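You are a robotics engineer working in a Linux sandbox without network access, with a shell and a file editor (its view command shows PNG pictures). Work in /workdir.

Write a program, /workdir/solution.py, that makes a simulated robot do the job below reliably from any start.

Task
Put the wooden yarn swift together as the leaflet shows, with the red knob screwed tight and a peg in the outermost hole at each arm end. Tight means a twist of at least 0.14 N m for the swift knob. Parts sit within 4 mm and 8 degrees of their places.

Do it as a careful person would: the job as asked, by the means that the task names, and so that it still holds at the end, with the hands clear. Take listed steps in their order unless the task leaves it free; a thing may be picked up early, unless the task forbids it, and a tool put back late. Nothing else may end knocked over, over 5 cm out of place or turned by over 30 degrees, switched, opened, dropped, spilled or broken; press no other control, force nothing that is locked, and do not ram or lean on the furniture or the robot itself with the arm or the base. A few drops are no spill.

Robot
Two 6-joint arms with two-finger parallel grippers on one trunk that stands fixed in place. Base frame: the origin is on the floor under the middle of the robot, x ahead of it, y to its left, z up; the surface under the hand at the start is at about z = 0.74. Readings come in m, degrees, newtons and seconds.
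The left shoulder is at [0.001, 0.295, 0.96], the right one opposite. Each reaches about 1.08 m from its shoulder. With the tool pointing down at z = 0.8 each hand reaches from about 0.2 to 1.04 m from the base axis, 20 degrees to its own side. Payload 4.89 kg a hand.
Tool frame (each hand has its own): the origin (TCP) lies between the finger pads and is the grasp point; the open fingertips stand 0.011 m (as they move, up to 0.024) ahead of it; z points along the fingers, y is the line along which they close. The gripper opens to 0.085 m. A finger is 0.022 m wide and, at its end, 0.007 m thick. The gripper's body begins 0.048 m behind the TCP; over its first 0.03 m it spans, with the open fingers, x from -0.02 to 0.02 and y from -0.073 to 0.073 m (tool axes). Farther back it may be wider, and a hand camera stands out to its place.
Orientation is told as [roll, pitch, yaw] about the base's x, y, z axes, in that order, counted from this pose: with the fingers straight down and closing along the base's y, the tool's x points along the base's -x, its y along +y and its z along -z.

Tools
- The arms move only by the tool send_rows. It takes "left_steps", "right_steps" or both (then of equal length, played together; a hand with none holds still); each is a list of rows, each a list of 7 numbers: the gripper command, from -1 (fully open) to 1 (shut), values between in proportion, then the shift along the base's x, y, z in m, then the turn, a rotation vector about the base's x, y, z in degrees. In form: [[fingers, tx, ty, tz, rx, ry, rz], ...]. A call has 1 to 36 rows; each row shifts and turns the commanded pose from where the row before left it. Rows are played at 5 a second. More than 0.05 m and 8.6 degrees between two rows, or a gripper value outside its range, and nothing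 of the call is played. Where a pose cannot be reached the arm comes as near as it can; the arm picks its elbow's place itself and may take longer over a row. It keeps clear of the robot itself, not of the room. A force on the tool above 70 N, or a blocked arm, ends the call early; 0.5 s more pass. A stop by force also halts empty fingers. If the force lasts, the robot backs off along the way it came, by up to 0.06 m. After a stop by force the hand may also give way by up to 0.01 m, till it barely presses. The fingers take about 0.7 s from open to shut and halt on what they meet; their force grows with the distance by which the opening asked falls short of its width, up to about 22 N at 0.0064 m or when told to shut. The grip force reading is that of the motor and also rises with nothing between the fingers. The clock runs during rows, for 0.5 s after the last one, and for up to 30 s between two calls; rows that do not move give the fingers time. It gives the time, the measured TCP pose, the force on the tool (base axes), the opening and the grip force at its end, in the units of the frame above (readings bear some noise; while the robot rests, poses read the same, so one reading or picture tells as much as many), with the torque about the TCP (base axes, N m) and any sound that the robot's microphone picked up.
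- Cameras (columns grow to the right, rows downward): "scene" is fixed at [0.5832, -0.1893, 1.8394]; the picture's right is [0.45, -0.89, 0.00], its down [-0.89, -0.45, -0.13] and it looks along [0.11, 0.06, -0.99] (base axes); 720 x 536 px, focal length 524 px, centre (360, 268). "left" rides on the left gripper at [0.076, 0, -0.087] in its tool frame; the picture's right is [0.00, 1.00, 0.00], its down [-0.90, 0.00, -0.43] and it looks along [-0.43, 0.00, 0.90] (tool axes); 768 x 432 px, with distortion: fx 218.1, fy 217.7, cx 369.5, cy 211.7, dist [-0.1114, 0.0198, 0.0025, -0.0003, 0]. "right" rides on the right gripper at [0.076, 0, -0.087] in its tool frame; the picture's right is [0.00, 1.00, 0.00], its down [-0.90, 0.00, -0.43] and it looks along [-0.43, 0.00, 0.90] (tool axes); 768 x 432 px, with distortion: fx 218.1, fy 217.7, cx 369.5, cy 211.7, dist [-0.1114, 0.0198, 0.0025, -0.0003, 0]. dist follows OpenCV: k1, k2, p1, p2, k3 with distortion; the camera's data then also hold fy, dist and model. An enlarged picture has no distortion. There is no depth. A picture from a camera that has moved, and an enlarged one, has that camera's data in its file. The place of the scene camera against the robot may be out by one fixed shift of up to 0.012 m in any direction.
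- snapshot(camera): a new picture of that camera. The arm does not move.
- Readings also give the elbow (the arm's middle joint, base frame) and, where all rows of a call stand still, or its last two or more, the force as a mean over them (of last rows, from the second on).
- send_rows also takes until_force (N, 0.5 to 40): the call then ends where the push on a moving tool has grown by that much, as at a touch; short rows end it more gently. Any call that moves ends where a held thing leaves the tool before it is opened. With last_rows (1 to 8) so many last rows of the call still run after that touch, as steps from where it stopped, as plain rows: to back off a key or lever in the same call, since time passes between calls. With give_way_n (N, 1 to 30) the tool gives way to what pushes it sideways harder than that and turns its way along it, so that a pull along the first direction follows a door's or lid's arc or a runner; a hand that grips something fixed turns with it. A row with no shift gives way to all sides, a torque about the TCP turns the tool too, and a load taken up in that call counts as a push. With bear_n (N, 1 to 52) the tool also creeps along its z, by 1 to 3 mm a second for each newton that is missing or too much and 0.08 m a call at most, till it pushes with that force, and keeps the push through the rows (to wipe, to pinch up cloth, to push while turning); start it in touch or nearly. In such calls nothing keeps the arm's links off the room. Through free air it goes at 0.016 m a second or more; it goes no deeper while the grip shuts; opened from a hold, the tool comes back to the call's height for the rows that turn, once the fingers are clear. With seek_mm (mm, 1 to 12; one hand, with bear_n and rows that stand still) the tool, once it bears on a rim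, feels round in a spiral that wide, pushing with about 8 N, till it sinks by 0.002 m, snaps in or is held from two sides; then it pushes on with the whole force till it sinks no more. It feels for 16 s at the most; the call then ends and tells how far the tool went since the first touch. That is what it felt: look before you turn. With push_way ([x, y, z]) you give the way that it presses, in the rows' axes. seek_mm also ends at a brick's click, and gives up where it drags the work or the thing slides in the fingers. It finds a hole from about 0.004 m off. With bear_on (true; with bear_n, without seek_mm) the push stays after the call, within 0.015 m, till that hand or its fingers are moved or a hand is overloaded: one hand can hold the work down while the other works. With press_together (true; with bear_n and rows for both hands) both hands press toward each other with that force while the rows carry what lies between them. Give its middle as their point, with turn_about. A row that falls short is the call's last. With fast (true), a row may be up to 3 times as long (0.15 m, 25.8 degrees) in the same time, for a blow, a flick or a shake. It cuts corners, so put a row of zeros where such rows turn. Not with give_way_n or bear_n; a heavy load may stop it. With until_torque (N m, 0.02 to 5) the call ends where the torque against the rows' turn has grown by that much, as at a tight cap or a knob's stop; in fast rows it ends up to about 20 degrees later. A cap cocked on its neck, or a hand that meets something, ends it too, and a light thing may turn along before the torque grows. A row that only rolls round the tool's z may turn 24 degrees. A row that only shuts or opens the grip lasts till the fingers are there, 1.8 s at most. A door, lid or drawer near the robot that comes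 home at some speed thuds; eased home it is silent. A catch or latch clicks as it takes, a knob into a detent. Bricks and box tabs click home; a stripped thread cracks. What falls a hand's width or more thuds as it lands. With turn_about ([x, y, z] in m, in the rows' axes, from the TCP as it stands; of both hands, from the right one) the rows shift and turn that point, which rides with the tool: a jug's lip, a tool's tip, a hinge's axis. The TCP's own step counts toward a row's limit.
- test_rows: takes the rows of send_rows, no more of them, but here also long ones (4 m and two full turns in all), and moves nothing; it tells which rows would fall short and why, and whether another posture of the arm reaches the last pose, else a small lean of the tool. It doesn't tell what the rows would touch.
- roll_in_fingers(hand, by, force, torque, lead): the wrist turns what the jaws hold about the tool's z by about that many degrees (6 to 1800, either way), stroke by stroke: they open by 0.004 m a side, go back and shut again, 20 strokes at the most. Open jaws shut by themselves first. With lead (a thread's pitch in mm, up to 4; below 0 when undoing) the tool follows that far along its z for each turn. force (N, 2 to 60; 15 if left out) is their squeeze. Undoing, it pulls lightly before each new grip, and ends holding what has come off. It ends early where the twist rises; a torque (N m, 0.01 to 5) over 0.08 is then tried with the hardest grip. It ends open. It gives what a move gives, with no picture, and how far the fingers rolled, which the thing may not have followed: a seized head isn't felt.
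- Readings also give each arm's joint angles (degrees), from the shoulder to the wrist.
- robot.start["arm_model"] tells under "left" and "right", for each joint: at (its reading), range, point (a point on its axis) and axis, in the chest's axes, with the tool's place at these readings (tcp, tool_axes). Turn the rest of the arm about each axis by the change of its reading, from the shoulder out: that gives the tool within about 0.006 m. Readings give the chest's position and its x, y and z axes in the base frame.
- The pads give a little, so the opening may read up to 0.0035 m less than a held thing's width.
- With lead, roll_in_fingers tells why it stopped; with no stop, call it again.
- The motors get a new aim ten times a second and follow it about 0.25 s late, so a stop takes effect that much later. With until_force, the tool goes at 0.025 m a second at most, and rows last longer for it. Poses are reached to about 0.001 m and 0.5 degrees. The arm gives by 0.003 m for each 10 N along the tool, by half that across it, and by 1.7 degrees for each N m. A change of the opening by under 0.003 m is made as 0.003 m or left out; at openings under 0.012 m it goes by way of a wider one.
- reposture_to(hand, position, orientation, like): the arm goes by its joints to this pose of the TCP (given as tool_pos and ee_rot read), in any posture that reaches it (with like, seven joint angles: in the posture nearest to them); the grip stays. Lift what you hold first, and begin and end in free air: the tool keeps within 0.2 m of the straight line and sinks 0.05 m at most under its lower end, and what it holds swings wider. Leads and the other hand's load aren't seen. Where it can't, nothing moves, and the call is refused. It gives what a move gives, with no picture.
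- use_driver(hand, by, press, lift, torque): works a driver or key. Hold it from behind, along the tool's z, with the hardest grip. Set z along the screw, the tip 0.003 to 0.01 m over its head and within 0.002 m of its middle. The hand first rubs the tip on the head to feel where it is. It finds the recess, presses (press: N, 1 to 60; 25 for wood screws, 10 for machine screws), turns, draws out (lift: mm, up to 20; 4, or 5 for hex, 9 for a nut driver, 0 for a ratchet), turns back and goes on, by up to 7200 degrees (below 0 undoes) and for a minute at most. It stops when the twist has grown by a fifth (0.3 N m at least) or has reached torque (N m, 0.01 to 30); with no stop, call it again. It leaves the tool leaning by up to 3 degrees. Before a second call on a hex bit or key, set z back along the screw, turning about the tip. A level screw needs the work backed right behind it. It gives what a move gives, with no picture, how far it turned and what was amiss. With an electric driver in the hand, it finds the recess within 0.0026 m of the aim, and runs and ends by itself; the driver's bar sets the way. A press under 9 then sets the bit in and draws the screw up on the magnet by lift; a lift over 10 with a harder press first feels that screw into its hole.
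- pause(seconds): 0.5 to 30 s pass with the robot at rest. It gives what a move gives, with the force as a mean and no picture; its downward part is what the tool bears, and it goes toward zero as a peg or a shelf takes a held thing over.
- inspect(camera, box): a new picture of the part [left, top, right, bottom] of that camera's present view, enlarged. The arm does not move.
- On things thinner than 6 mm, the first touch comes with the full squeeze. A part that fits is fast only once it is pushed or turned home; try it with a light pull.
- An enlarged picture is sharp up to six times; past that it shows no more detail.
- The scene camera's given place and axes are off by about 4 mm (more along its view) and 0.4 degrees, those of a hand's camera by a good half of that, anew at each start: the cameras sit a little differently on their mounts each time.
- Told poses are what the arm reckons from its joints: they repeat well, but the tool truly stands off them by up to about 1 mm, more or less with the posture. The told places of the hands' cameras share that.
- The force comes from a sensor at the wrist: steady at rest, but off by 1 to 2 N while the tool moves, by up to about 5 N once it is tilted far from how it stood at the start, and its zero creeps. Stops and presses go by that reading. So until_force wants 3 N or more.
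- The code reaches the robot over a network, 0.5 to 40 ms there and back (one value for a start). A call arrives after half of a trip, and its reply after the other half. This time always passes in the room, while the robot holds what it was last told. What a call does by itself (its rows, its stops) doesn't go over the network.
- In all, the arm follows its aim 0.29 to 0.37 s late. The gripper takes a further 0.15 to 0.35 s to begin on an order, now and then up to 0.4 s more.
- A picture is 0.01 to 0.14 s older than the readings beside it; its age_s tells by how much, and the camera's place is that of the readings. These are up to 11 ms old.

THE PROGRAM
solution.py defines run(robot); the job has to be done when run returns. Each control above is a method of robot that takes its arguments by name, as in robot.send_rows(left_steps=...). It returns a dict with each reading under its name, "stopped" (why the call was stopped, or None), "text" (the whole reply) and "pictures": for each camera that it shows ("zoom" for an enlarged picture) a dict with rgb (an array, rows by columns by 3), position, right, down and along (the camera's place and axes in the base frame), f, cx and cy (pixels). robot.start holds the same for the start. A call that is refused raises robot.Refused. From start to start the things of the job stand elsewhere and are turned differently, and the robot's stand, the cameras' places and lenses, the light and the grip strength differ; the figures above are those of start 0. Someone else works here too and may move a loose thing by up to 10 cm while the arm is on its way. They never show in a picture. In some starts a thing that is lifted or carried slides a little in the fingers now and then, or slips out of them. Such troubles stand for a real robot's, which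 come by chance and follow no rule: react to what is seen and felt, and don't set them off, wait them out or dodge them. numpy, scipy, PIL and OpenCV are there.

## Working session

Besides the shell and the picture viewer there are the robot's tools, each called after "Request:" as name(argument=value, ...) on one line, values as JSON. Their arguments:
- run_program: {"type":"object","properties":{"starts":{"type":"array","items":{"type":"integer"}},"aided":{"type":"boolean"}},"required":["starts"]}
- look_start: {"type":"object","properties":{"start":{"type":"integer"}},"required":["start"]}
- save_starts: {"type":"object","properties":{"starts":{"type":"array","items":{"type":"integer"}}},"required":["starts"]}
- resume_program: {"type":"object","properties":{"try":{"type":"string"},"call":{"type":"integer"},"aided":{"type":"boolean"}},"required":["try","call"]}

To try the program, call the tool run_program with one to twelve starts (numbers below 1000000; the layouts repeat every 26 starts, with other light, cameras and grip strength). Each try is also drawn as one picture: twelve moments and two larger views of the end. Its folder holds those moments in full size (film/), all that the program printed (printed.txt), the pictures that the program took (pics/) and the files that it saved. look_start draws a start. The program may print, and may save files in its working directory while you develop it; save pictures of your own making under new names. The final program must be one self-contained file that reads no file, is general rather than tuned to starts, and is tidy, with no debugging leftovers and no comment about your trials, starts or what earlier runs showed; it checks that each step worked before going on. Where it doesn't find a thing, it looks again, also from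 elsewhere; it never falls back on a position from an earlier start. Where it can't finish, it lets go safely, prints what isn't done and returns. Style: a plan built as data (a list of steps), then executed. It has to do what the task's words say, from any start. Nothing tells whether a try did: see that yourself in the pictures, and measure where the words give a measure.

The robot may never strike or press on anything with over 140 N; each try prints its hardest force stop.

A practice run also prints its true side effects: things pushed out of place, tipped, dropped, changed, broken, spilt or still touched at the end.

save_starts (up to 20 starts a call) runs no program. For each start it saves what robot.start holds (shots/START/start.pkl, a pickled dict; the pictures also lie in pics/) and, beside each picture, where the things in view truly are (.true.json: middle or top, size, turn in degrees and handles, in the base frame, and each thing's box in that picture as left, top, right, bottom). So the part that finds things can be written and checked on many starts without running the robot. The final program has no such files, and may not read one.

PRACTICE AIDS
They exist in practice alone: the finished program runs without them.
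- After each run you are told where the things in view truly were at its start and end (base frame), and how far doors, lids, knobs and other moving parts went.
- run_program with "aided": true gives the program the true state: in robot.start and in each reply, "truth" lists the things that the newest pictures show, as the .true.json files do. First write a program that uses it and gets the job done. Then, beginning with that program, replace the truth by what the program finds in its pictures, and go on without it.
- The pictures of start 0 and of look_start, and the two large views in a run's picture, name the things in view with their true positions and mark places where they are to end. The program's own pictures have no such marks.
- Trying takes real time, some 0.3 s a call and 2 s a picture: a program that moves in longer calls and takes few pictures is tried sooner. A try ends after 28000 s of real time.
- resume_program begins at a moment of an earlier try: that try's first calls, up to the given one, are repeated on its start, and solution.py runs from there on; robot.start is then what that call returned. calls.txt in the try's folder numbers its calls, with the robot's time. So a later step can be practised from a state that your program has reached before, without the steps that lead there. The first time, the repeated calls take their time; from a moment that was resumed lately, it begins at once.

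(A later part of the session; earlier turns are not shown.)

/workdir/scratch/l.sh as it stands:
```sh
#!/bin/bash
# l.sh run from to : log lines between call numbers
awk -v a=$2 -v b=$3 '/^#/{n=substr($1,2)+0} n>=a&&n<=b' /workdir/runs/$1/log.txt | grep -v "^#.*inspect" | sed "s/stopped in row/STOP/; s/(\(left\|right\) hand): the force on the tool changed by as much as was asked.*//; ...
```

Request:
run_program(starts=[7,23,24,25,4,13,26,27,28,29,31,32])

```text
start 7: the program ran to its end; ended at 1452 s after 613 calls; force stops 0; side effects: swift peg2 is still touched; picture: runs/042_start7/film.png
truly, at the start (base frame, m): 
truly, at the end (base frame, m): swift foot with axle middle [0.666, -0.196, 0.781], turned 96.0 degrees; swift cross foot middle [0.666, -0.196, 0.752], turned 6.0 degrees; swift hub middle [0.666, -0.196, 0.775], turned 114.0 degrees; swift arm middle [0.666, -0.197, 0.798], turned -76.0 degrees; swift arm middle [0.666, -0.197, 0.798], turned 13.0 degrees; yarn peg middle [0.712, -0.381, 0.842], turned 148.0 degrees; yarn peg middle [0.701, 0.203, 0.791], turned -6.0 degrees; yarn peg middle [0.886, -0.496, 0.797], turned -79.0 degrees; yarn peg middle [0.619, -0.011, 0.843], turned -162.0 degrees; brass washer middle [0.666, -0.196, 0.808], turned -42.0 degrees; swift knob middle [0.666, -0.196, 0.824], turned 16.0 degrees
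GROUP ((10, 11, 13, 14, 15, 16), 16)
Trouble: something is in the way of the pin foot
== RECOVER call 79 t 163.6
   INJECT drop of washer at row 7 of 23
Trouble: the washer slipped out of the fingers
== RECOVER call 282 t 561.8
   SEEK219 WASHER guess [ 802.1 -285.3] -> [ 809.9 -359.7  740. ] yaw 35.3 sl 0.0 tilt 0 score 0.93 3s
   INJECT drop of knob at row 2 of 18
Trouble: the knob slipped out of the fingers
== RECOVER call 328 t 653.1
   SEEK240 KNOB guess [689.7  84.2] -> none 6s
   SEEK241 KNOB guess [847.5  20. ] -> [847.7  19.  766.3] yaw -6.8 sl 1.0 tilt 179 score 0.88 7s
   SEEK251 KNOB guess [837.5 200. ] -> [838.4 188.2 757.2] yaw -269.4 sl 89.5 tilt 90 score 0.93 6s
   WRENCH 0.20
   INJECT drop of peg at row 2 of 15
Trouble: the peg slipped out of the fingers
== RECOVER call 448 t 1084.3
   SEEK284 PEG guess [ 877.5 -275. ] -> [ 877.4 -327.4  748. ] yaw 81.6 sl 89.6 tilt 90 score 0.98 4s
   INJECT drop of peg at row 28 of 33
Trouble: the peg slipped out of the fingers
== RECOVER call 497 t 1205.2
   SEEK303 PEG guess [617.5  62.5] -> [609.9  10.  748.4] yaw 76.9 sl 89.8 tilt 90 score 0.99 4s
   INJECT drop of peg at row 2 of 3
Trouble: the right hand did not get where it was sent (injected)
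== RECOVER call 551 t 1343.8
Trouble: the right hand did not get where it was sent (None)
== RECOVER call 556 t 1355.8
Trouble: something is in the way of the peg
== RECOVER call 564 t 1374.7
Trouble: something is in the way of the peg
== RECOVER call 571 t 1385.7
Trouble: something is in the way of the peg
FAILED in step 15 call 578: <run_path>.Stuck: one step kept going wrong
Trouble: something is in the way of the peg
Trouble: something is in the way of the peg
Trouble: something is in the way of the peg
Trouble: something is in the way of the peg
Trouble: something is in the way of the peg

start 23: the program ran to its end; ended at 895 s after 440 calls; force stops 0; side effects: none; picture: runs/042_start23/film.png
truly, at the start (base frame, m): 
truly, at the end (base frame, m): 
GROUP ((4, 5, 6, 7, 8, 9), 9)
Trouble: the cross foot is not where it was
== RECOVER call 41 t 84.8
   SEEK80 CROSS_FOOT guess [947.5 177.5] -> [946.8 177.7 740. ] yaw 79.4 sl 0.0 tilt 0 score 0.95 3s
   INJECT drop of pin foot at row 12 of 17
Trouble: the pin foot slipped out of the fingers
== RECOVER call 98 t 185.7
   SEEK106 PIN_FOOT guess [780. -75.] -> [779.2 -76.9 740. ] yaw 119.5 sl 0.0 tilt 0 score 0.91 3s
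   INJECT drop of cross foot at row 15 of 17
Trouble: the cross foot slipped out of the fingers
== RECOVER call 145 t 277.7
   SEEK127 CROSS_FOOT guess [762.5 -27.5] -> [758.9 -23.1 752.7] yaw 23.5 sl 3.3 tilt 3 score 0.96 3s
   INJECT drop of spacer at row 7 of 12
Trouble: the spacer slipped out of the fingers
== RECOVER call 223 t 421.5
   SEEK175 SPACER guess [827.5  -2.5] -> [818.2  11.5 760.8] yaw -66.4 sl 90.0 tilt 90 score 0.97 4s
   SEEK193 SPACER guess [825.   61.7] -> [836.4  80.9 760.8] yaw -120.9 sl 90.0 tilt 90 score 0.85 5s
Trouble: there is no way to move the spacer
== RECOVER call 275 t 523.6
   SEEK207 SPACER guess [836.4  80.9] -> [825.   61.9 760.8] yaw 59.3 sl 89.7 tilt 90 score 0.80 5s
   INJECT drop of washer at row 15 of 23
Trouble: the washer slipped out of the fingers
== RECOVER call 348 t 699.9
   SEEK253 WASHER guess [818.2 -80.1] -> [ 809.9 -151.3  699.8] yaw 34.6 sl 66.3 tilt 66 score 0.67 4s
Trouble: there is no way to move the washer
== RECOVER call 368 t 736.0
   SEEK267 WASHER guess [ 809.9 -151.3] -> [ 793.1 -158.8  759.6] yaw -156.5 sl 68.0 tilt 68 score 0.53 4s
Trouble: the washer has something beside it that the fingers met
== RECOVER call 395 t 803.1
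   SEEK282 WASHER guess [ 804.7 -153.3] -> [ 793.7 -156.9  758.1] yaw -167.4 sl 89.7 tilt 90 score 0.51 3s
Trouble: there is no way to move the washer
== RECOVER call 415 t 840.8
   SEEK296 WASHER guess [ 793.7 -156.9] -> [ 794.1 -162.3  748.9] yaw 35.8 sl 61.7 tilt 62 score 0.52 4s
Trouble: there is no way to move the washer
FAILED in step 7 call 435: <run_path>.Stuck: one step kept going wrong

start 24: the program ran to its end; ended at 592 s after 278 calls; force stops 0; side effects: none; picture: runs/042_start24/film.png
truly, at the start (base frame, m): 
truly, at the end (base frame, m): swift foot with axle middle [0.728, 0.121, 0.781], turned 135.0 degrees; swift cross foot middle [0.728, 0.121, 0.752], turned -135.0 degrees; swift hub middle [0.728, 0.12, 0.775], turned -93.0 degrees; swift arm middle [0.728, 0.121, 0.798], turned 0.0 degrees; swift arm middle [0.728, 0.121, 0.798], turned -90.0 degrees; yarn peg middle [0.797, -0.342, 0.797], turned -90.0 degrees; yarn peg middle [0.796, -0.392, 0.797], turned -90.0 degrees; yarn peg middle [0.796, -0.442, 0.797], turned -90.0 degrees; yarn peg middle [0.796, -0.492, 0.797], turned -90.0 degrees; brass washer middle [0.761, -0.283, 0.741], turned -68.0 degrees; swift knob middle [0.8, 0.286, 0.753], turned 8.0 degrees
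GROUP ((10, 11, 13, 14, 15, 16), 16)
   INJECT drop of washer at row 9 of 30
Trouble: the washer slipped out of the fingers
== RECOVER call 181 t 383.4
   SEEK135 WASHER guess [ 747.  -191.7] -> [ 743.  -263.9  747.4] yaw 31.2 sl 27.4 tilt 27 score 0.56 3s
Trouble: the washer did not come between the fingers as it should
== RECOVER call 205 t 434.6
   SEEK144 WASHER guess [ 741.6 -266.8] -> [ 745.6 -279.3  738.2] yaw -173.8 sl 52.7 tilt 53 score 0.54 4s
Trouble: the washer did not come between the fingers as it should
== RECOVER call 229 t 482.4
   SEEK153 WASHER guess [ 753.8 -278.1] -> [ 747.9 -282.2  743.7] yaw -146.2 sl 55.3 tilt 55 score 0.57 4s
Trouble: the washer is not where it was
== RECOVER call 249 t 523.5
   SEEK162 WASHER guess [ 747.9 -282.2] -> [ 745.7 -273.   749.6] yaw -212.4 sl 68.5 tilt 68 score 0.49 4s
Trouble: the washer did not come between the fingers as it should
FAILED in step 10 call 273: <run_path>.Stuck: one step kept going wrong

start 25: the program ran to its end; ended at 1175 s after 488 calls; force stops 0; side effects: swift peg3 is still touched; picture: runs/042_start25/film.png
truly, at the start (base frame, m): 
truly, at the end (base frame, m): swift foot with axle middle [0.758, -0.079, 0.781], turned 104.0 degrees; swift cross foot middle [0.758, -0.079, 0.752], turned -166.0 degrees; swift hub middle [0.758, -0.08, 0.775], turned 161.0 degrees; swift arm middle [0.758, -0.08, 0.798], turned -31.0 degrees; swift arm middle [0.758, -0.08, 0.798], turned 59.0 degrees; yarn peg middle [0.594, 0.018, 0.842], turned 163.0 degrees; yarn peg middle [0.795, -0.513, 0.797], turned -113.0 degrees; yarn peg middle [0.895, -0.609, 0.792], turned -148.0 degrees; yarn peg middle [0.922, -0.177, 0.843], turned 114.0 degrees; brass washer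 middle [0.758, -0.079, 0.808], turned -83.0 degrees; swift knob middle [0.758, -0.079, 0.824], turned -44.0 degrees; peg block middle [0.756, -0.523, 0.751], turned -113.0 degrees
GROUP ((10, 11, 13, 14, 15, 16), 16)
   INJECT drop of washer at row 6 of 21
Trouble: the washer slipped out of the fingers
== RECOVER call 175 t 351.0
   SEEK135 WASHER guess [ 773. -262.] -> [ 761.7 -348.9  741.3] yaw 171.6 sl 16.4 tilt 16 score 0.69 3s
Trouble: the washer did not come between the fingers as it should
== RECOVER call 199 t 398.7
   SEEK144 WASHER guess [ 762.  -348.9] -> [ 761.  -352.7  740. ] yaw -33.9 sl 0.0 tilt 0 score 0.94 3s
   INJECT drop of knob at row 2 of 18
Trouble: the knob slipped out of the fingers
== RECOVER call 247 t 491.6
   SEEK165 KNOB guess [877.5 140. ] -> [881.6 141.3 740. ] yaw -0.0 sl 0.0 tilt 0 score 0.91 6s
   WRENCH 0.20
   INJECT drop of peg at row 5 of 27
Trouble: the peg slipped out of the fingers
== RECOVER call 307 t 765.3
   SEEK187 PEG guess [ 817.5 -565. ] -> [ 789.9 -562.2  769.1] yaw 4.0 sl 77.9 tilt 102 score 0.98 4s
   INJECT drop of peg at row 23 of 27
Trouble: the peg slipped out of the fingers
== RECOVER call 372 t 928.6
   SEEK210 PEG guess [615.  107.5] -> [625.6  55.4 748. ] yaw -261.8 sl 89.6 tilt 90 score 0.99 4s
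   INJECT drop of peg at row 2 of 3
Trouble: the right hand did not get where it was sent (injected)
== RECOVER call 425 t 1073.4
Trouble: something is in the way of the peg
== RECOVER call 432 t 1088.5
Trouble: something is in the way of the peg
== RECOVER call 439 t 1100.8
Trouble: something is in the way of the peg
== RECOVER call 446 t 1111.4
Trouble: something is in the way of the peg
FAILED in step 15 call 453: <run_path>.Stuck: one step kept going wrong
Trouble: something is in the way of the peg
Trouble: something is in the way of the peg
Trouble: something is in the way of the peg
Trouble: something is in the way of the peg
Trouble: something is in the way of the peg

start 4: the program ran to its end; ended at 997 s after 509 calls; force stops 0; side effects: none; picture: runs/042_start4/film.png
truly, at the start (base frame, m): 
truly, at the end (base frame, m): swift foot with axle middle [0.781, -0.081, 0.781], turned 120.0 degrees; swift cross foot middle [0.781, -0.081, 0.752], turned 30.0 degrees; swift hub middle [0.781, -0.081, 0.775], turned -120.0 degrees; swift arm middle [0.782, -0.081, 0.798], turned -15.0 degrees; swift arm middle [0.782, -0.081, 0.798], turned -105.0 degrees; yarn peg middle [0.814, -0.418, 0.797], turned -100.0 degrees; yarn peg middle [0.805, -0.467, 0.797], turned -100.0 degrees; yarn peg middle [0.796, -0.516, 0.797], turned -100.0 degrees; yarn peg middle [0.787, -0.565, 0.797], turned -100.0 degrees; brass washer middle [0.732, -0.52, 0.755], turned -100.0 degrees; swift knob middle [0.835, 0.191, 0.753], turned 114.0 degrees
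GROUP ((4, 5, 6, 7, 8, 9), 9)
   INJECT drop of pin foot at row 3 of 7
Trouble: the pin foot slipped out of the fingers
== RECOVER call 62 t 127.0
   SEEK88 PIN_FOOT guess [775.  -87.5] -> [773.4 -85.3 764.6] yaw 114.0 sl 0.2 tilt 180 score 0.78 3s
Trouble: there is no way to move the pin foot
== RECOVER call 85 t 166.1
   SEEK107 PIN_FOOT guess [775.  -87.5] -> [773.4 -85.2 764.7] yaw 114.0 sl 0.3 tilt 180 score 0.74 3s
Trouble: there is no way to move the pin foot
== RECOVER call 107 t 203.9
   SEEK126 PIN_FOOT guess [775.  -87.5] -> [773.4 -85.2 764.7] yaw 114.0 sl 0.4 tilt 180 score 0.73 3s
Trouble: there is no way to move the pin foot
== RECOVER call 130 t 243.4
   SEEK145 PIN_FOOT guess [775.  -87.5] -> [773.6 -85.  740. ] yaw 114.0 sl 0.0 tilt 0 score 0.86 3s
   INJECT drop of cross foot at row 3 of 24
Trouble: the cross foot slipped out of the fingers
== RECOVER call 202 t 374.8
   SEEK192 CROSS_FOOT guess [900. 270.] -> [897.2 274.4 740. ] yaw 144.4 sl 0.0 tilt 0 score 0.94 2s
   INJECT drop of spacer at row 3 of 12
Trouble: the spacer slipped out of the fingers
== RECOVER call 252 t 472.6
   SEEK217 SPACER guess [792.5  40. ] -> [793.   39.5 740. ] yaw 0.0 sl 0.0 tilt 0 score 0.85 5s
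   INJECT drop of washer at row 5 of 20
Trouble: the washer slipped out of the fingers
== RECOVER call 300 t 576.0
   SEEK242 WASHER guess [ 784.2 -251.1] -> [ 771.1 -326.9  750.1] yaw 104.1 sl 39.4 tilt 39 score 0.49 3s
Trouble: the washer is not where it was
== RECOVER call 322 t 624.9
   SEEK257 WASHER guess [ 771.1 -326.9] -> [ 771.2 -328.6  740. ] yaw -144.7 sl 0.0 tilt 0 score 0.95 4s
Trouble: the washer did not come between the fingers as it should
== RECOVER call 348 t 673.6
   SEEK272 WASHER guess [ 771.  -328.7] -> [ 771.8 -332.8  740. ] yaw -140.8 sl 0.0 tilt 0 score 0.94 4s
   INJECT drop of lower arm at row 2 of 17
Trouble: the lower arm slipped out of the fingers
== RECOVER call 397 t 765.6
   SEEK293 LOWER_ARM guess [657.5  90. ] -> [655.7  88.  740. ] yaw 73.7 sl 0.0 tilt 0 score 0.97 3s
   INJECT drop of upper arm at row 26 of 29
Trouble: the upper arm slipped out of the fingers
== RECOVER call 445 t 867.1
   SEEK312 UPPER_ARM guess [745.  -62.5] -> [732.9 -67.  791.9] yaw 75.0 sl 7.2 tilt 7 score 0.88 3s
== end 17 (call 504, t 986.2, real 1285)

start 13: the program ran to its end; ended at 947 s after 466 calls; force stops 0; side effects: none; picture: runs/042_start13/film.png
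truly, at the start (base frame, m): 
truly, at the end (base frame, m): swift foot with axle middle [0.714, -0.141, 0.781], turned 45.0 degrees; swift cross foot middle [0.714, -0.141, 0.752], turned 135.0 degrees; swift hub middle [0.714, -0.141, 0.775], turned -77.0 degrees; swift arm middle [0.714, -0.141, 0.798], turned 91.0 degrees; swift arm middle [0.714, -0.142, 0.798], turned -179.0 degrees; yarn peg middle [0.798, -0.442, 0.797], turned -86.0 degrees; yarn peg middle [0.814, -0.489, 0.797], turned -84.0 degrees; yarn peg middle [0.829, -0.536, 0.797], turned -85.0 degrees; yarn peg middle [1.025, -0.475, 0.748], turned 9.0 degrees; brass washer middle [0.776, -0.568, 0.755], turned -72.0 degrees; swift knob middle [0.783, 0.129, 0.753], turned 118.0 degrees
GROUP ((4, 5, 6, 7, 8, 9), 9)
   INJECT drop of pin foot at row 5 of 18
Trouble: the pin foot slipped out of the fingers
== RECOVER call 63 t 127.5
   SEEK88 PIN_FOOT guess [ 787.5 -175. ] -> [ 789.3 -170.2  740. ] yaw 153.6 sl 0.0 tilt 0 score 0.86 3s
   INJECT drop of cross foot at row 9 of 20
Trouble: the cross foot slipped out of the fingers
== RECOVER call 110 t 216.1
   SEEK109 CROSS_FOOT guess [802.5  -7.5] -> [799.1  -1.1 751.7] yaw 15.2 sl 4.4 tilt 4 score 0.97 2s
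   INJECT drop of spacer at row 10 of 21
Trouble: the spacer slipped out of the fingers
== RECOVER call 186 t 365.9
   SEEK157 SPACER guess [775. -15.] -> [774.8 -10.8 740. ] yaw 0.0 sl 0.0 tilt 0 score 0.95 5s
   INJECT drop of washer at row 1 of 6
Trouble: the washer slipped out of the fingers
== RECOVER call 239 t 478.9
   SEEK186 WASHER guess [ 714.1 -140.2] -> [697.6 -63.1 746. ] yaw -3.7 sl 22.1 tilt 22 score 0.58 3s
Trouble: there is no way to move the washer
== RECOVER call 259 t 513.5
   SEEK200 WASHER guess [697.6 -63.1] -> [698.3 -61.  740. ] yaw 33.6 sl 0.0 tilt 0 score 0.97 4s
   INJECT drop of lower arm at row 17 of 20
Trouble: the lower arm slipped out of the fingers
== RECOVER call 308 t 636.1
   SEEK221 LOWER_ARM guess [ 677.5 -145. ] -> [ 674.  -144.   782.8] yaw 94.8 sl 0.3 tilt 180 score 0.93 3s
Trouble: there is no way to move the lower arm
== RECOVER call 327 t 668.4
   SEEK231 LOWER_ARM guess [ 677.5 -145. ] -> [ 673.9 -143.6  764. ] yaw 94.8 sl 0.0 tilt 0 score 0.98 3s
   INJECT drop of upper arm at row 8 of 34
Trouble: the upper arm slipped out of the fingers
== RECOVER call 401 t 820.2
   SEEK267 UPPER_ARM guess [ 812.5 -607.5] -> [ 815.1 -601.2  760.5] yaw 169.9 sl 5.3 tilt 5 score 0.95 3s
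== end 17 (call 461, t 935.4, real 1230)

start 26: the program ran to its end; ended at 373 s after 207 calls; force stops 0; side effects: none; picture: runs/042_start26/film.png
truly, at the start (base frame, m): 
truly, at the end (base frame, m): 
GROUP ((4, 5, 6, 7, 8, 9), 9)
   INJECT drop of pin foot at row 1 of 6
Trouble: the pin foot slipped out of the fingers
== RECOVER call 71 t 141.5
   SEEK85 PIN_FOOT guess [ 765.  -132.5] -> [ 764.7 -131.   740. ] yaw 72.6 sl 0.0 tilt 0 score 0.93 3s
   INJECT drop of cross foot at row 9 of 19
Trouble: the cross foot slipped out of the fingers
== RECOVER call 120 t 234.2
   SEEK108 CROSS_FOOT guess [777.5  67.5] -> [776.3  68.4 764.7] yaw 17.9 sl 0.7 tilt 179 score 0.92 3s
Trouble: there is no way to move the cross foot
== RECOVER call 142 t 270.1
   SEEK124 CROSS_FOOT guess [777.5  67.5] -> [776.5  68.4 764.6] yaw 17.8 sl 0.7 tilt 179 score 0.93 3s
Trouble: there is no way to move the cross foot
== RECOVER call 162 t 301.0
   SEEK140 CROSS_FOOT guess [777.5  67.5] -> [776.4  68.5 764.8] yaw 17.9 sl 1.1 tilt 179 score 0.91 3s
Trouble: there is no way to move the cross foot
== RECOVER call 182 t 332.2
   SEEK156 CROSS_FOOT guess [777.5  67.5] -> [776.4  68.5 764.7] yaw 17.9 sl 0.6 tilt 179 score 0.92 2s
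Trouble: there is no way to move the cross foot
FAILED in step 5 call 202: <run_path>.Stuck: one step kept going wrong

start 27: the program ran to its end; ended at 895 s after 448 calls; force stops 0; side effects: none; picture: runs/042_start27/film.png
truly, at the start (base frame, m): 
truly, at the end (base frame, m): swift foot with axle middle [0.726, -0.14, 0.781], turned 135.0 degrees; swift cross foot middle [0.726, -0.14, 0.752], turned -135.0 degrees; swift hub middle [0.725, -0.14, 0.775], turned 29.0 degrees; swift arm middle [0.726, -0.14, 0.798], turned 0.0 degrees; swift arm middle [0.726, -0.14, 0.798], turned 90.0 degrees; yarn peg middle [0.905, -0.431, 0.797], turned -93.0 degrees; yarn peg middle [0.902, -0.481, 0.797], turned -93.0 degrees; yarn peg middle [0.899, -0.531, 0.797], turned -93.0 degrees; yarn peg middle [0.896, -0.581, 0.797], turned -93.0 degrees; brass washer middle [0.837, -0.542, 0.755], turned -93.0 degrees; swift knob middle [0.854, 0.087, 0.753], turned -85.0 degrees
GROUP ((4, 5, 6, 7, 8, 9), 9)
   INJECT drop of pin foot at row 3 of 7
   INJECT drop of cross foot at row 3 of 22
Trouble: the cross foot slipped out of the fingers
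== RECOVER call 92 t 187.1
   SEEK91 CROSS_FOOT guess [910.  177.5] -> [911.8 177.1 740. ] yaw 91.8 sl 0.0 tilt 0 score 0.92 3s
   INJECT drop of spacer at row 5 of 16
Trouble: the spacer slipped out of the fingers
== RECOVER call 140 t 284.3
   SEEK116 SPACER guess [ 682.5 -287.5] -> [ 682.9 -286.8  740. ] yaw -0.0 sl 0.0 tilt 0 score 0.90 5s
   INJECT drop of washer at row 5 of 18
Trouble: the washer slipped out of the fingers
== RECOVER call 189 t 383.8
   SEEK141 WASHER guess [ 799.4 -272.3] -> [ 815.1 -308.6  740. ] yaw 36.4 sl 0.0 tilt 0 score 1.00 3s
   INJECT drop of lower arm at row 2 of 17
Trouble: the lower arm slipped out of the fingers
== RECOVER call 238 t 473.6
   SEEK162 LOWER_ARM guess [697.5 117.5] -> [697.1 124.6 769.6] yaw 92.1 sl 4.3 tilt 176 score 0.86 3s
Trouble: there is no way to move the lower arm
== RECOVER call 257 t 508.1
   SEEK172 LOWER_ARM guess [697.5 120. ] -> [696.3 124.  752.1] yaw 92.1 sl 4.6 tilt 5 score 0.91 3s
   INJECT drop of upper arm at row 27 of 30
Trouble: the upper arm slipped out of the fingers
== RECOVER call 328 t 650.4
   SEEK208 UPPER_ARM guess [ 680. -145.] -> [ 673.7 -140.   809.2] yaw 89.7 sl 8.9 tilt 171 score 0.72 3s
Trouble: there is no way to move the upper arm
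== RECOVER call 346 t 683.5
   SEEK216 UPPER_ARM guess [ 680. -145.] -> [ 673.8 -139.9  809.1] yaw 89.7 sl 8.9 tilt 171 score 0.72 3s
Trouble: there is no way to move the upper arm
== RECOVER call 364 t 717.8
   SEEK224 UPPER_ARM guess [ 680. -145.] -> [ 673.7 -139.9  809.2] yaw 89.7 sl 9.0 tilt 171 score 0.72 3s
Trouble: there is no way to move the upper arm
== RECOVER call 382 t 751.9
   SEEK232 UPPER_ARM guess [ 680. -145.] -> [ 676.4 -139.8  791.6] yaw 89.7 sl 9.3 tilt 9 score 0.98 3s
== end 17 (call 443, t 883.7, real 1146)

start 28: the program ran to its end; ended at 1237 s after 485 calls; force stops 0; side effects: swift peg2 is still touched; picture: runs/042_start28/film.png
truly, at the start (base frame, m): 
truly, at the end (base frame, m): swift foot with axle middle [0.742, -0.095, 0.781], turned 111.0 degrees; swift cross foot middle [0.742, -0.095, 0.752], turned 22.0 degrees; swift hub middle [0.742, -0.095, 0.775], turned 0.0 degrees; swift arm middle [0.742, -0.095, 0.798], turned -34.0 degrees; swift arm middle [0.742, -0.095, 0.798], turned 55.0 degrees; yarn peg middle [0.901, -0.202, 0.843], turned 131.0 degrees; yarn peg middle [0.87, -0.331, 0.788], turned -76.0 degrees; yarn peg middle [0.817, -0.557, 0.797], turned -98.0 degrees; yarn peg middle [0.583, 0.012, 0.843], turned -90.0 degrees; brass washer middle [0.742, -0.095, 0.808], turned -16.0 degrees; swift knob middle [0.742, -0.095, 0.824], turned 150.0 degrees; peg block middle [0.788, -0.527, 0.751], turned -98.0 degrees; swift leaflet middle [1.099, -0.244, 0.873], turned -90.0 degrees
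GROUP ((10, 11, 13, 14, 15, 16), 16)
   INJECT drop of washer at row 7 of 24
Trouble: the washer slipped out of the fingers
== RECOVER call 177 t 370.9
   SEEK135 WASHER guess [ 760.  -397.5] -> [ 764.4 -394.5  740. ] yaw -143.4 sl 0.0 tilt 0 score 0.94 3s
Trouble: the washer slipped out of the fingers
== RECOVER call 205 t 425.6
   SEEK144 WASHER guess [ 760.  -397.5] -> [ 764.2 -394.5  740. ] yaw 153.6 sl 0.0 tilt 0 score 0.96 4s
   INJECT drop of knob at row 2 of 22
Trouble: the knob slipped out of the fingers
== RECOVER call 250 t 513.3
   SEEK165 KNOB guess [822.5 270. ] -> [822.7 270.5 740. ] yaw 0.0 sl 0.0 tilt 0 score 0.87 7s
   WRENCH 0.20
   INJECT drop of peg at row 3 of 17
Trouble: the peg slipped out of the fingers
== RECOVER call 311 t 791.2
   SEEK187 PEG guess [ 868.1 -325.3] -> [ 848.2 -370.4  748. ] yaw -269.5 sl 89.5 tilt 90 score 0.99 4s
   INJECT drop of peg at row 29 of 34
Trouble: the peg slipped out of the fingers
== RECOVER call 365 t 958.1
   SEEK206 PEG guess [582.5  80. ] -> [599.1  25.3 748. ] yaw -252.7 sl 89.8 tilt 90 score 0.98 4s
   INJECT drop of peg at row 2 of 3
Trouble: the right hand did not get where it was sent (injected)
== RECOVER call 421 t 1129.5
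Trouble: something is in the way of the peg
== RECOVER call 429 t 1143.9
Trouble: something is in the way of the peg
== RECOVER call 436 t 1156.8
Trouble: something is in the way of the peg
== RECOVER call 443 t 1168.2
Trouble: something is in the way of the peg
FAILED in step 15 call 450: <run_path>.Stuck: one step kept going wrong
Trouble: something is in the way of the peg
Trouble: something is in the way of the peg
Trouble: something is in the way of the peg
Trouble: something is in the way of the peg
Trouble: something is in the way of the peg

start 29: the program ran to its end; ended at 1079 s after 560 calls; force stops 0; side effects: none; picture: runs/042_start29/film.png
truly, at the start (base frame, m): 
truly, at the end (base frame, m): swift foot with axle middle [0.743, -0.143, 0.781], turned -45.0 degrees; swift cross foot middle [0.743, -0.143, 0.752], turned -135.0 degrees; swift hub middle [0.742, -0.144, 0.775], turned -148.0 degrees; swift arm middle [0.743, -0.143, 0.798], turned 180.0 degrees; swift arm middle [0.66, -0.468, 0.756], turned -53.0 degrees; yarn peg middle [0.808, -0.434, 0.797], turned -80.0 degrees; yarn peg middle [0.817, -0.484, 0.797], turned -80.0 degrees; yarn peg middle [0.825, -0.533, 0.797], turned -80.0 degrees; yarn peg middle [0.834, -0.582, 0.797], turned -80.0 degrees; brass washer middle [0.743, -0.143, 0.787], turned 100.0 degrees; brass washer middle [0.767, -0.558, 0.755], turned -80.0 degrees; swift knob middle [0.882, 0.202, 0.753], turned -10.0 degrees
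 the fingers
== RECOVER call 76 t 159.6
   SEEK90 PIN_FOOT guess [ 807.5 -197.5] -> [ 807.9 -194.9  740. ] yaw 14.8 sl 0.0 tilt 0 score 0.90 3s
   INJECT drop of cross foot at row 12 of 25
Trouble: the cross foot slipped out of the fingers
== RECOVER call 153 t 300.3
   SEEK139 CROSS_FOOT guess [782.5  77.5] -> [781.1  79.7 740. ] yaw 124.1 sl 0.0 tilt 0 score 0.90 3s
   INJECT drop of spacer at row 9 of 19
Trouble: the spacer slipped out of the fingers
== RECOVER call 257 t 490.7
   SEEK210 SPACER guess [807.5  47.5] -> [807.5  50.1 740. ] yaw -0.0 sl 0.0 tilt 0 score 0.90 4s
   INJECT drop of washer at row 1 of 6
Trouble: the washer slipped out of the fingers
== RECOVER call 310 t 599.3
   SEEK239 WASHER guess [ 743.  -143.5] -> [ 740.1 -122.1  793.9] yaw -58.5 sl 29.5 tilt 29 score 0.60 3s
Trouble: the washer is not where it was
== RECOVER call 332 t 649.1
   SEEK254 WASHER guess [ 740.1 -122.1] -> [764.5 -66.  740. ] yaw -166.3 sl 0.0 tilt 0 score 0.87 4s
   INJECT drop of lower arm at row 27 of 32
Trouble: the lower arm slipped out of the fingers
== RECOVER call 382 t 746.5
   SEEK275 LOWER_ARM guess [ 785.  -112.5] -> [ 743.3 -106.3  781.3] yaw 3.4 sl 1.0 tilt 179 score 0.94 3s
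Trouble: there is no way to move the lower arm
== RECOVER call 401 t 779.0
   SEEK285 LOWER_ARM guess [ 765.  -137.5] -> [ 743.9 -106.1  764. ] yaw 3.4 sl 0.0 tilt 0 score 0.95 3s
   INJECT drop of upper arm at row 7 of 32
Trouble: the upper arm slipped out of the fingers
== RECOVER call 473 t 925.3
   SEEK321 UPPER_ARM guess [ 720. -550.] -> [ 716.8 -551.4  762.3] yaw 126.5 sl 37.8 tilt 142 score 0.46 3s
   SEEK322 UPPER_ARM guess [ 651.2 -427.6] -> [ 666.  -463.1  762.5] yaw -53.6 sl 85.4 tilt 85 score 0.57 3s
Trouble: there is no way to move the upper arm
== RECOVER call 496 t 964.5
   SEEK330 UPPER_ARM guess [ 692.5 -512.5] -> [ 666.8 -463.2  758.1] yaw 126.6 sl 88.4 tilt 92 score 0.74 3s
Trouble: there is no way to move the upper arm
== RECOVER call 514 t 997.7
   SEEK338 UPPER_ARM guess [ 720. -550.] -> [ 725.6 -542.8  758.4] yaw 126.6 sl 88.3 tilt 92 score 0.45 3s
   SEEK339 UPPER_ARM guess [ 666.8 -463.2] -> [ 657.5 -469.2  765.7] yaw 126.3 sl 42.7 tilt 137 score 0.57 3s
Trouble: there is no way to move the upper arm
== RECOVER call 537 t 1036.3
   SEEK347 UPPER_ARM guess [ 692.5 -512.5] -> [ 666.8 -463.3  758.1] yaw 126.6 sl 88.4 tilt 92 score 0.72 3s
Trouble: there is no way to move the upper arm
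FAILED in step 9 call 555: <run_path>.Stuck: one step kept going wrong

start 31: the program ran to its end; ended at 620 s after 272 calls; force stops 0; side effects: none; picture: runs/042_start31/film.png
truly, at the start (base frame, m): 
truly, at the end (base frame, m): 
GROUP ((4, 5, 6, 7, 8, 9), 9)
   INJECT drop of pin foot at row 3 of 12
Trouble: the pin foot slipped out of the fingers
== RECOVER call 65 t 130.2
   SEEK89 PIN_FOOT guess [ 790. -170.] -> [ 791.6 -165.7  740. ] yaw 161.8 sl 0.0 tilt 0 score 0.89 3s
   INJECT drop of cross foot at row 10 of 21
Trouble: the cross foot slipped out of the fingers
== RECOVER call 111 t 216.1
   SEEK110 CROSS_FOOT guess [765.  30.] -> [762.4  32.6 740. ] yaw 161.9 sl 0.0 tilt 0 score 0.91 3s
   INJECT drop of spacer at row 5 of 10
Trouble: the spacer slipped out of the fingers
== RECOVER call 186 t 356.2
   SEEK158 SPACER guess [ 827.5 -137.5] -> [ 823.8 -130.6  760.8] yaw -55.5 sl 89.7 tilt 90 score 0.98 5s
Trouble: there is no way to move the spacer
== RECOVER call 206 t 390.4
   SEEK172 SPACER guess [ 827.5 -137.5] -> [ 823.9 -130.5  760.8] yaw -55.6 sl 89.8 tilt 90 score 0.95 5s
Trouble: there is no way to move the spacer
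== RECOVER call 226 t 453.1
   SEEK186 SPACER guess [ 823.9 -130.5] -> [ 823.6 -130.6  760.8] yaw -54.9 sl 89.9 tilt 90 score 0.97 5s
Trouble: there is no way to move the spacer
== RECOVER call 246 t 515.8
   SEEK200 SPACER guess [ 823.6 -130.6] -> [ 823.8 -130.4  760.8] yaw -55.1 sl 89.7 tilt 90 score 0.97 5s
Trouble: there is no way to move the spacer
FAILED in step 6 call 267: <run_path>.Stuck: one step kept going wrong

start 32: the program ran to its end; ended at 665 s after 315 calls; force stops 0; side effects: none; picture: runs/042_start32/film.png
truly, at the start (base frame, m): 
truly, at the end (base frame, m): swift foot with axle middle [0.743, 0.01, 0.781], turned -90.0 degrees; swift cross foot middle [0.743, 0.011, 0.752], turned -180.0 degrees; swift hub middle [0.744, 0.011, 0.775], turned 117.0 degrees; swift arm middle [0.743, 0.01, 0.798], turned -44.0 degrees; swift arm middle [0.743, 0.011, 0.798], turned 46.0 degrees; yarn peg middle [0.839, -0.325, 0.797], turned -79.0 degrees; yarn peg middle [0.848, -0.374, 0.797], turned -79.0 degrees; yarn peg middle [0.857, -0.423, 0.797], turned -79.0 degrees; yarn peg middle [0.866, -0.472, 0.797], turned -79.0 degrees; brass washer middle [0.785, -0.305, 0.745], turned -71.0 degrees; swift knob middle [0.805, 0.15, 0.753], turned 110.0 degrees
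GROUP ((10, 11, 13, 14, 15, 16), 16)
   INJECT drop of washer at row 7 of 24
Trouble: the washer slipped out of the fingers
== RECOVER call 196 t 417.2
   SEEK135 WASHER guess [ 792.4 -222.1] -> [ 788.7 -298.5  740.3] yaw -196.5 sl 59.8 tilt 60 score 0.44 3s
   SEEK139 WASHER guess [ 787.5 -310. ] -> [ 785.7 -294.1  752.1] yaw -185.3 sl 82.0 tilt 82 score 0.38 4s
   SEEK140 WASHER guess [ 792.4 -222.1] -> [ 795.7 -294.7  748.4] yaw 72.2 sl 75.7 tilt 76 score 0.51 4s
Trouble: there is no way to move the washer
== RECOVER call 232 t 486.7
   SEEK148 WASHER guess [ 795.7 -294.7] -> [ 800.  -293.2  730.3] yaw -134.5 sl 65.0 tilt 65 score 0.43 4s
   SEEK152 WASHER guess [ 795.7 -294.7] -> [ 800.1 -289.5  728.8] yaw -123.0 sl 75.9 tilt 76 score 0.46 4s
Trouble: there is no way to move the washer
== RECOVER call 262 t 550.7
   SEEK160 WASHER guess [ 800.1 -289.5] -> [ 798.3 -292.1  731. ] yaw 105.8 sl 13.5 tilt 14 score 0.52 3s
Trouble: the washer has something beside it that the fingers met
== RECOVER call 286 t 604.5
   SEEK169 WASHER guess [ 787.5 -307.5] -> [ 793.  -299.3  743.6] yaw 95.5 sl 12.8 tilt 13 score 0.91 3s
Trouble: the washer did not come between the fingers as it should
FAILED in step 10 call 310: <run_path>.Stuck: one step kept going wrong
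```

```bash
cd /workdir; ls runs | tail -13; wc -l src/*.py; bash scratch/l.sh 042_start7 66 90 220
```

```text
040_start9
042_start13
042_start23
042_start24
042_start25
042_start26
042_start27
042_start28
042_start29
042_start31
042_start32
042_start4
042_start7
   108 src/a_geometry.py
   321 src/b_shapes.py
   270 src/c_vision.py
    70 src/cc_fallen.py
    83 src/d_map.py
   179 src/e_hand.py
   274 src/f_bench.py
   234 src/g_looking.py
   487 src/h_steps.py
    44 src/i_plan.py
  2070 total
#66 t137.1 l 1r d[0. 0. 0.] -> [855.4 -281.9 766.1] [-0.1, 54.7, 130.0] w55.1 F[-0.7, 0.3, -0.9] T[-0.19, -0.22, -0.01] e18.1
#67 t139.2 l 7r d[0. 0. 45.] -> [855.1 -281.9 810.8] [-0.1, 54.7, 130.0] w55.7 F[-1.0, 0.0, -1.2] T[-0.19, -0.27, 0.03] e23.2
 fit72 SPACER #68 [865.4 -293.1 740.6] yaw 130.0 sl 0.0 d[-0.3 0.2 0.6] score 0.90 body:0.81 hole:1.00
== 4 set out the foot with the pin (call 68, t 139.2, real 180)
 GRIP 0.0s ('left', 'pin foot', 'cost', 0.0, (0.3), 'open', 50, '[791.8 38.4 766. ] yaw 99.3 sl 0.0')
#69 t147.7 l 36r d[-63.6 320.3 0.7] -> [791.9 40.5 811.2] [0.1, -0.1, -80.6] w66.4 F[0.0, -0.2, 0.5] T[0.03, 0.0, 0.0] e56.8
#70 t148.9 l 3r d[0. 0. 0.] -> [791.9 40.4 811. ] [0.1, -0.1, -80.5] w66.4 F[0.1, -0.2, 0.3] T[0.04, 0.01, -0.02] e56.8
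 fit73 PIN_FOOT #71 [782. 73.8 739.5] yaw 99.6 sl 0.0 d[0.1 -0.5 -0.5] score 0.85 lip:0.74 notch:0.85 pin:0.96 side:0.85
#72 t150.9 l 6r d[-4.1 -1.1 -9.2] -> [788. 39.1 801.8] [0.1, -0.1, -80.5] w49.6 F[0.2, 0.1, 0.5] T[0.01, 0.05, 0.0] e58.0
#73 t153.5 l 10r d[0. 0. -35.] uf5 -> [787.8 39.3 766.7] [0.1, -0.1, -80.5] w49.6 F[-0.1, -0.3, 0.3] T[0.03, -0.02, 0.01] e58.9
#74 t155.4 l 1r d[0. 0. 0.] -> [787.8 39.2 766.7] [0.1, -0.1, -80.5] w36.0 F[0.2, -0.4, 0.5] T[0.0, 0.02, -0.01] e58.9
#75 t156.8 l 4r d[0. 0. 15.] -> [787.9 39.4 781.6] [0.1, -0.2, -80.5] w36.0 F[-0.2, -0.1, -1.9] T[-0.05, -0.05, -0.02] e58.7
#76 t160.0 l 12r d[-35.3 -157.1 19.9] -> [753.2 -118.4 801.6] [0.2, 0.1, -60.2] w36.0 F[0.2, -0.1, -1.4] T[-0.05, 0.0, 0.02] e38.3
 fit74 PIN_FOOT #77 [735.9 -87.3 774.4] yaw -60.4 sl 0.5 d[0.1 0.4 -0.4] score 0.88 lip:0.61 notch:1.00 pin:0.99 side:0.94
 fit75 PIN_FOOT #77 [736.1 -87.6 774.9] yaw -60.4 sl 0.4 d[0.2 -0.3 0.4] score 0.79 lip:0.58 notch:0.72 pin:1.00 side:0.88
 HOLD True [35. 0.3 25.9] [0.2 -0.4 0.1]
#78 t161.4 l 3r d[-0.1 -0.3 -0.2] -> [753.3 -118.5 801.1] [0.4, 0.4, -59.7] w36.0 F[0.3, 0.1, -1.9] T[-0.07, 0.02, 0.0] e37.9
#79 t163.6 l 7r d[0. 0. -27.] uf4.0 -> [753.1 -117.8 776.8] [0.3, 0.8, -59.6] w36.0 F[0.1, -0.1, -1.2] T[-0.03, -0.03, 0.01] STOP 7 
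Trouble: something is in the way of the pin foot
== RECOVER call 79 t 163.6
#80 t167.7 l 17r d[0. 0. 87.7] -> [753.3 -117.6 863.9] [0.3, 0.8, -59.6] w36.0 F[0.4, 0.1, -1.9] T[-0.07, 0.02, -0.03] e32.9
#81 t170.7 l 11r d[34.5 156.9 -63.1] -> [786.9 38.5 800.6] [0.1, 0.0, -80.1] w36.0 F[0.1, 0.0, -1.6] T[-0.07, -0.02, -0.01] e58.0
 fit76 PIN_FOOT #82 [781.4 73.8 776.4] yaw -80.1 sl 4.2 d[-0.1 0.6 2.2] score 0.85 lip:0.50 notch:1.00 pin:0.97 side:0.94
 HOLD True [35.5 0.3 23.7] [0. 4.1 0. ]
#83 t172.0 l 3r d[-0.2 1.4 0.6] -> [787.4 40.1 801.5] [0.2, -4.4, -80.7] w36.0 F[0.1, 0.3, -1.4] T[-0.11, -0.01, 0.0] e61.5
#84 t174.1 l 7r d[0. 0. -27.] uf4.0 -> [786.9 40.1 773.8] [0.2, -4.4, -80.7] w36.0 F[0.1, -0.2, -1.5] T[-0.04, -0.01, 0.01] e62.3
#85 t176.4 l 9r d[0. 0. -12.] uf4.0 -> [787.1 39.7 766.7] [0.2, -4.3, -80.7] w36.0 F[0.0, 0.2, -1.4] T[-0.04, -0.02, 0.0] STOP 9 
#86 t177.6 l 1r d[0. 0. 0.] -> [787.1 39.6 766.7] [0.2, -4.3, -80.7] w50.5 F[0.0, 0.0, 0.6] T[0.0, 0.0, -0.01] e62.3
#87 t179.7 l 7r d[0. 0. 45.] -> [787. 39.4 811.7] [0.2, -4.3, -80.7] w50.5 F[0.0, 0.5, 0.1] T[-0.08, -0.03, -0.04] e61.1
 fit77 PIN_FOOT #88 [781.9 73.1 739.8] yaw -80.0 sl 0.0 d[-0.3 0.3 -0.2] score 0.78 lip:0.71 notch:0.72 pin:0.98 side:0.71
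#89 t182.2 l 9r d[0. 0. 129.1] -> [787. 39.7 940.2] [0.2, -4.3, -80.7] w50.5 F[-0.1, 0.2, 0.2] T[-0.02, -0.03, -0.03] e53.0
#90 t183.1 r 1r d[0. 0. 0.] -> [498.8 -680.2 1050.3] [-0.2, 0.1, 0.0] w85.3 F[0.4, 0.2, -0.4] T[-0.03, 0.06, -0.01] e102.1
```

```bash
cd /workdir; bash scratch/l.sh 042_start25 412 446 220
```

```text
#412 t1044.5 r 7r d[0. 0. 45.] -> [574.8 3.4 918.2] [0.3, -54.7, 29.1] w30.5 F[-1.0, 2.8, 0.3] T[-0.19, -0.08, -0.28] e122.1
 fit215 GROUP #413 [592. 12.8 788.6] yaw -31.1 sl 0.0 d[0.9 -0. -0.4] score 0.81 end:1.00 side:0.94 sockets:0.50
 fit216 GROUP #413 [590.1 11.8 791. ] yaw -30.2 sl 1.2 d[1.7 1.4 -2. ] score 0.55 end:0.53 side:0.75 sockets:0.38
 fit217 GROUP #413 [594.8 14.3 785.8] yaw -32.2 sl 1.2 d[-0.2 -0.4 0.7] score 0.66 end:0.53 side:0.88 sockets:0.57
 fit218 GROUP #413 [585.1 8.7 796.9] yaw -29.0 sl 2.4 d[0.5 0.1 -0.2] score 0.31 end:0.28 side:0.52 sockets:0.13
 fit219 GROUP #413 [597.9 15.4 783. ] yaw -33.2 sl 2.4 d[-1.6 -2. 1.8] score 0.56 end:0.40 side:0.77 sockets:0.53
 fit220 PEG #413 [592. 12.7 790.8] yaw -31.1 sl 0.8 d[0. -0.1 0.2] score 1.00 body:1.00
 fit221 PEG #413 [592. 12.7 790.8] yaw -31.1 sl 0.8 d[0. -0.1 -4.8] score 1.00 body:1.00
 fit222 PEG #413 [592. 12.7 791. ] yaw -31.1 sl 0.8 d[0. -0.1 -9.6] score 1.00 body:1.00
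== 15 put in the third peg (call 413, t 1044.5, real 1997)
 GRIP 0.9s ('right', 'peg', 'cost', 1.5, (0.2), 'open', 30, '[774.8 -560.4 820. ] yaw -153.3 sl 18.0')
#414 t1052.5 r 19r d[200.4 -564.1 -53.1] -> [774.9 -560.6 865. ] [0.4, -18.3, 26.6] w46.5 F[0.8, 1.7, 1.0] T[-0.25, 0.12, 0.0] e91.4
 fit223 PEG #415 [775.1 -560.3 746.6] yaw -23.3 sl 0.0 d[0.3 0.1 0.6] score 0.98 body:0.98
#416 t1054.4 r 6r d[0.2 0.3 -9.7] -> [774.8 -560.5 855.4] [0.4, -18.3, 26.6] w30.5 F[0.5, 0.8, 0.9] T[-0.12, 0.1, 0.03] e91.8
#417 t1057.2 r 11r d[0. 0. -35.1] uf5 -> [774.8 -560.5 820.3] [0.4, -18.3, 26.6] w30.5 F[0.3, 1.0, 1.3] T[-0.15, 0.08, 0.01] e92.8
#418 t1058.5 r 1r d[0. 0. 0.] -> [774.8 -560.5 820.3] [0.4, -18.3, 26.6] w15.7 F[0.0, 1.1, 1.3] T[-0.17, 0.03, 0.0] e92.8
#419 t1060.3 r 6r d[0. 0. 30.] -> [775.1 -560.2 850.3] [0.4, -18.3, 26.6] w15.7 F[0.4, 1.3, 0.8] T[-0.18, 0.07, -0.03] e91.9
#420 t1068.9 r 34r d[78.3 637.4 53. ] -> [853.1 76.7 903.5] [0.2, -18.1, 28.5] w15.7 F[-0.3, 0.9, 1.2] T[-0.14, 0.0, 0.01] e39.7
 fit224 PEG #421 [854. 77.3 828.4] yaw 28.5 sl 1.0 d[0.8 0.2 -0.6] score 0.89 body:0.89
 fit225 PEG #421 [853.8 77. 829. ] yaw 28.5 sl 0.3 d[-0.2 -0.3 0.6] score 0.77 body:0.77
 HOLD True [22.5 -0.4 70.6] [-0. 18. -0.]
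 fit226 GROUP #422 [852.2 78.4 788.8] yaw 59.0 sl 0.0 d[0.9 0.1 -0.2] score 0.87 end:0.92 side:0.99 sockets:0.72
 INJECT drop of peg at row 2 of 3
#423 t1071.4 r 6r d[-1.7 1.5 -0.2] -> [851.5 77.9 903.5] [0.3, -18.1, 28.5] w31.6 F[0.4, 1.0, 1.3] T[-0.15, 0.08, 0.01] e39.9
#424 t1072.2 r 1r d[0. 0. 0.] -> [851.5 77.9 903.5] [0.3, -18.1, 28.5] w31.6 F[0.3, 1.3, 1.0] T[-0.19, 0.05, -0.01] e39.9
#425 t1073.4 r 1r d[0 0 0] -> [851.4 77.9 903.5] [0.2, -18.1, 28.5] w16.0 F[0.2, 1.0, 1.0] T[-0.18, 0.05, 0.0] e39.9
Trouble: the right hand did not get where it was sent (injected)
== RECOVER call 425 t 1073.4
#426 t1074.3 l 1r d[0. 0. 0.] -> [498.7 518.6 1050.6] [-0.2, 0.1, -0.3] w85.1 F[0.0, 0.3, 0.4] T[-0.01, -0.01, 0.03] e110.1
#427 t1075.5 l 3r d[0. 0. 0.] -> [498.7 518.6 1050.6] [-0.2, 0.1, -0.3] w85.1 F[-0.2, 0.1, 0.2] T[0.0, -0.04, 0.03] e110.1
#428 t1076.9 r 4r d[0. 0. 9.1] -> [851.5 77.8 912.5] [0.2, -18.0, 28.5] w16.0 F[0.0, 0.5, 0.9] T[-0.18, 0.1, -0.02] e39.2
#429 t1085.7 r 34r d[-76.9 -638. -57.3] -> [773.5 -559.1 854.9] [0.1, -17.9, 26.8] w16.0 F[-0.1, 1.2, 1.0] T[-0.18, 0.03, 0.02] e91.9
 fit227 PEG #430 [772.9 -559.9 779.7] yaw 26.8 sl 2.4 d[-1.4 -0.7 -0.8] score 0.61 body:0.61
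 fit228 PEG #430 [764.1 -566.1 780.2] yaw 26.8 sl 4.5 d[0.6 -0.2 -0.3] score 0.38 body:0.38
 fit229 PEG #430 [773.9 -559.5 780.5] yaw 26.8 sl 0.2 d[1. 0.4 0.8] score 0.52 body:0.52
 HOLD True [23. -0.6 70.4] [-0. 18. -0.]
#431 t1087.1 r 3r d[0.4 0.4 -0. ] -> [773.8 -558.7 855. ] [0.0, -17.7, 26.8] w16.0 F[-0.2, 0.6, 1.1] T[-0.28, 0.1, 0.01] e91.8
#432 t1088.5 r 7r d[0. 0. -27.] uf4.0 -> [774.5 -558.7 846.4] [0.2, -17.9, 26.8] w16.0 F[0.0, 0.9, 1.4] T[-0.13, -0.01, 0.01] STOP 5 
Trouble: something is in the way of the peg
== RECOVER call 432 t 1088.5
#433 t1089.3 l 1r d[0. 0. 0.] -> [498.7 518.6 1050.5] [-0.2, 0.1, -0.4] w85.1 F[0.2, 0.0, 0.0] T[0.01, 0.02, 0.03] e110.1
#434 t1090.5 l 3r d[0. 0. 0.] -> [498.7 518.6 1050.5] [-0.2, 0.1, -0.3] w85.1 F[-0.2, -0.3, 0.2] T[0.06, -0.03, 0.04] e110.1
#435 t1093.9 r 14r d[0. 0. 66.2] -> [773.8 -558. 912.1] [0.1, -17.9, 26.8] w16.0 F[-0.1, 1.2, 0.2] T[-0.16, 0.0, -0.04] e89.2
#436 t1098.0 r 15r d[120.8 -50.8 -63.3] -> [894.8 -608.9 848.5] [-0.4, -18.3, -19.9] w16.0 F[0.5, 2.1, 0.2] T[-0.28, 0.11, -0.05] e67.4
 fit230 PEG #437 [894.4 -609.5 773.4] yaw -20.1 sl 3.6 d[-0.7 0.5 -0.7] score 0.58 body:0.58
 fit231 PEG #437 [895.1 -609.8 773.4] yaw -20.1 sl 2.7 d[-2.9 1.3 -0.8] score 0.61 body:0.61
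 fit232 PEG #437 [898.5 -611.4 774.2] yaw -20.1 sl 0.5 d[3.4 -1.6 0.8] score 0.37 body:0.37
 HOLD False [23. -0.6 70.4] [-0. 18. -0.]
#438 t1099.3 r 3r d[0. 0. 0.] -> [894.7 -608.9 848.7] [-0.4, -18.3, -19.9] w16.0 F[0.4, 2.2, 0.4] T[-0.3, 0.1, -0.05] e67.4
#439 t1100.8 r 7r d[0. 0. -27.] uf4.0 -> [894.7 -608.7 840.2] [-0.4, -18.2, -19.9] w16.0 F[0.0, 1.3, 1.5] T[-0.16, 0.07, 0.0] STOP 4 
Trouble: something is in the way of the peg
== RECOVER call 439 t 1100.8
#440 t1101.6 l 1r d[0. 0. 0.] -> [498.7 518.6 1050.5] [-0.2, 0.1, -0.4] w85.1 F[-0.1, 0.3, -0.1] T[-0.04, -0.01, 0.02] e110.1
#441 t1102.8 l 3r d[0. 0. 0.] -> [498.7 518.6 1050.5] [-0.2, 0.1, -0.4] w85.1 F[-0.1, 0.1, 0.3] T[-0.01, -0.02, 0.02] e110.1
#442 t1106.4 r 15r d[0. 0. 72.4] -> [894.7 -608.7 912.8] [-0.4, -18.2, -19.9] w15.7 F[0.2, 1.5, -0.6] T[-0.23, 0.04, -0.05] e64.5
#443 t1108.5 r 7r d[0.6 -0.8 -63.3] -> [894.8 -609.4 849.8] [0.3, -18.0, -20.2] w15.7 F[-0.2, 1.3, 0.6] T[-0.17, 0.03, 0.0] e67.2
 fit233 PEG #444 [894.1 -609.3 774.6] yaw -20.1 sl 3.8 d[-0.6 0.5 -0.6] score 0.61 body:0.61
 fit234 PEG #444 [894.9 -609.6 774.7] yaw -20.1 sl 3.0 d[-2.8 1.3 -0.6] score 0.60 body:0.60
 fit235 PEG #444 [894.3 -609.4 775.3] yaw -20.1 sl 3.8 d[0.2 -0.1 0.6] score 0.59 body:0.59
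 HOLD True [23.5 -0.3 70.3] [-0.4 21.7 0.1]
#445 t1110.0 r 3r d[-3.9 1.7 -0.1] -> [891.1 -607.9 849.2] [0.0, -21.9, -20.1] w15.7 F[-0.6, 1.5, 0.2] T[-0.19, -0.02, -0.02] e71.7
#446 t1111.4 r 7r d[0. 0. -27.] uf4.0 -> [891.5 -608. 839.9] [0.0, -21.9, -20.1] w15.7 F[0.3, 1.0, 0.7] T[-0.15, 0.04, 0.0] STOP 5 
Trouble: something is in the way of the peg
== RECOVER call 446 t 1111.4
```

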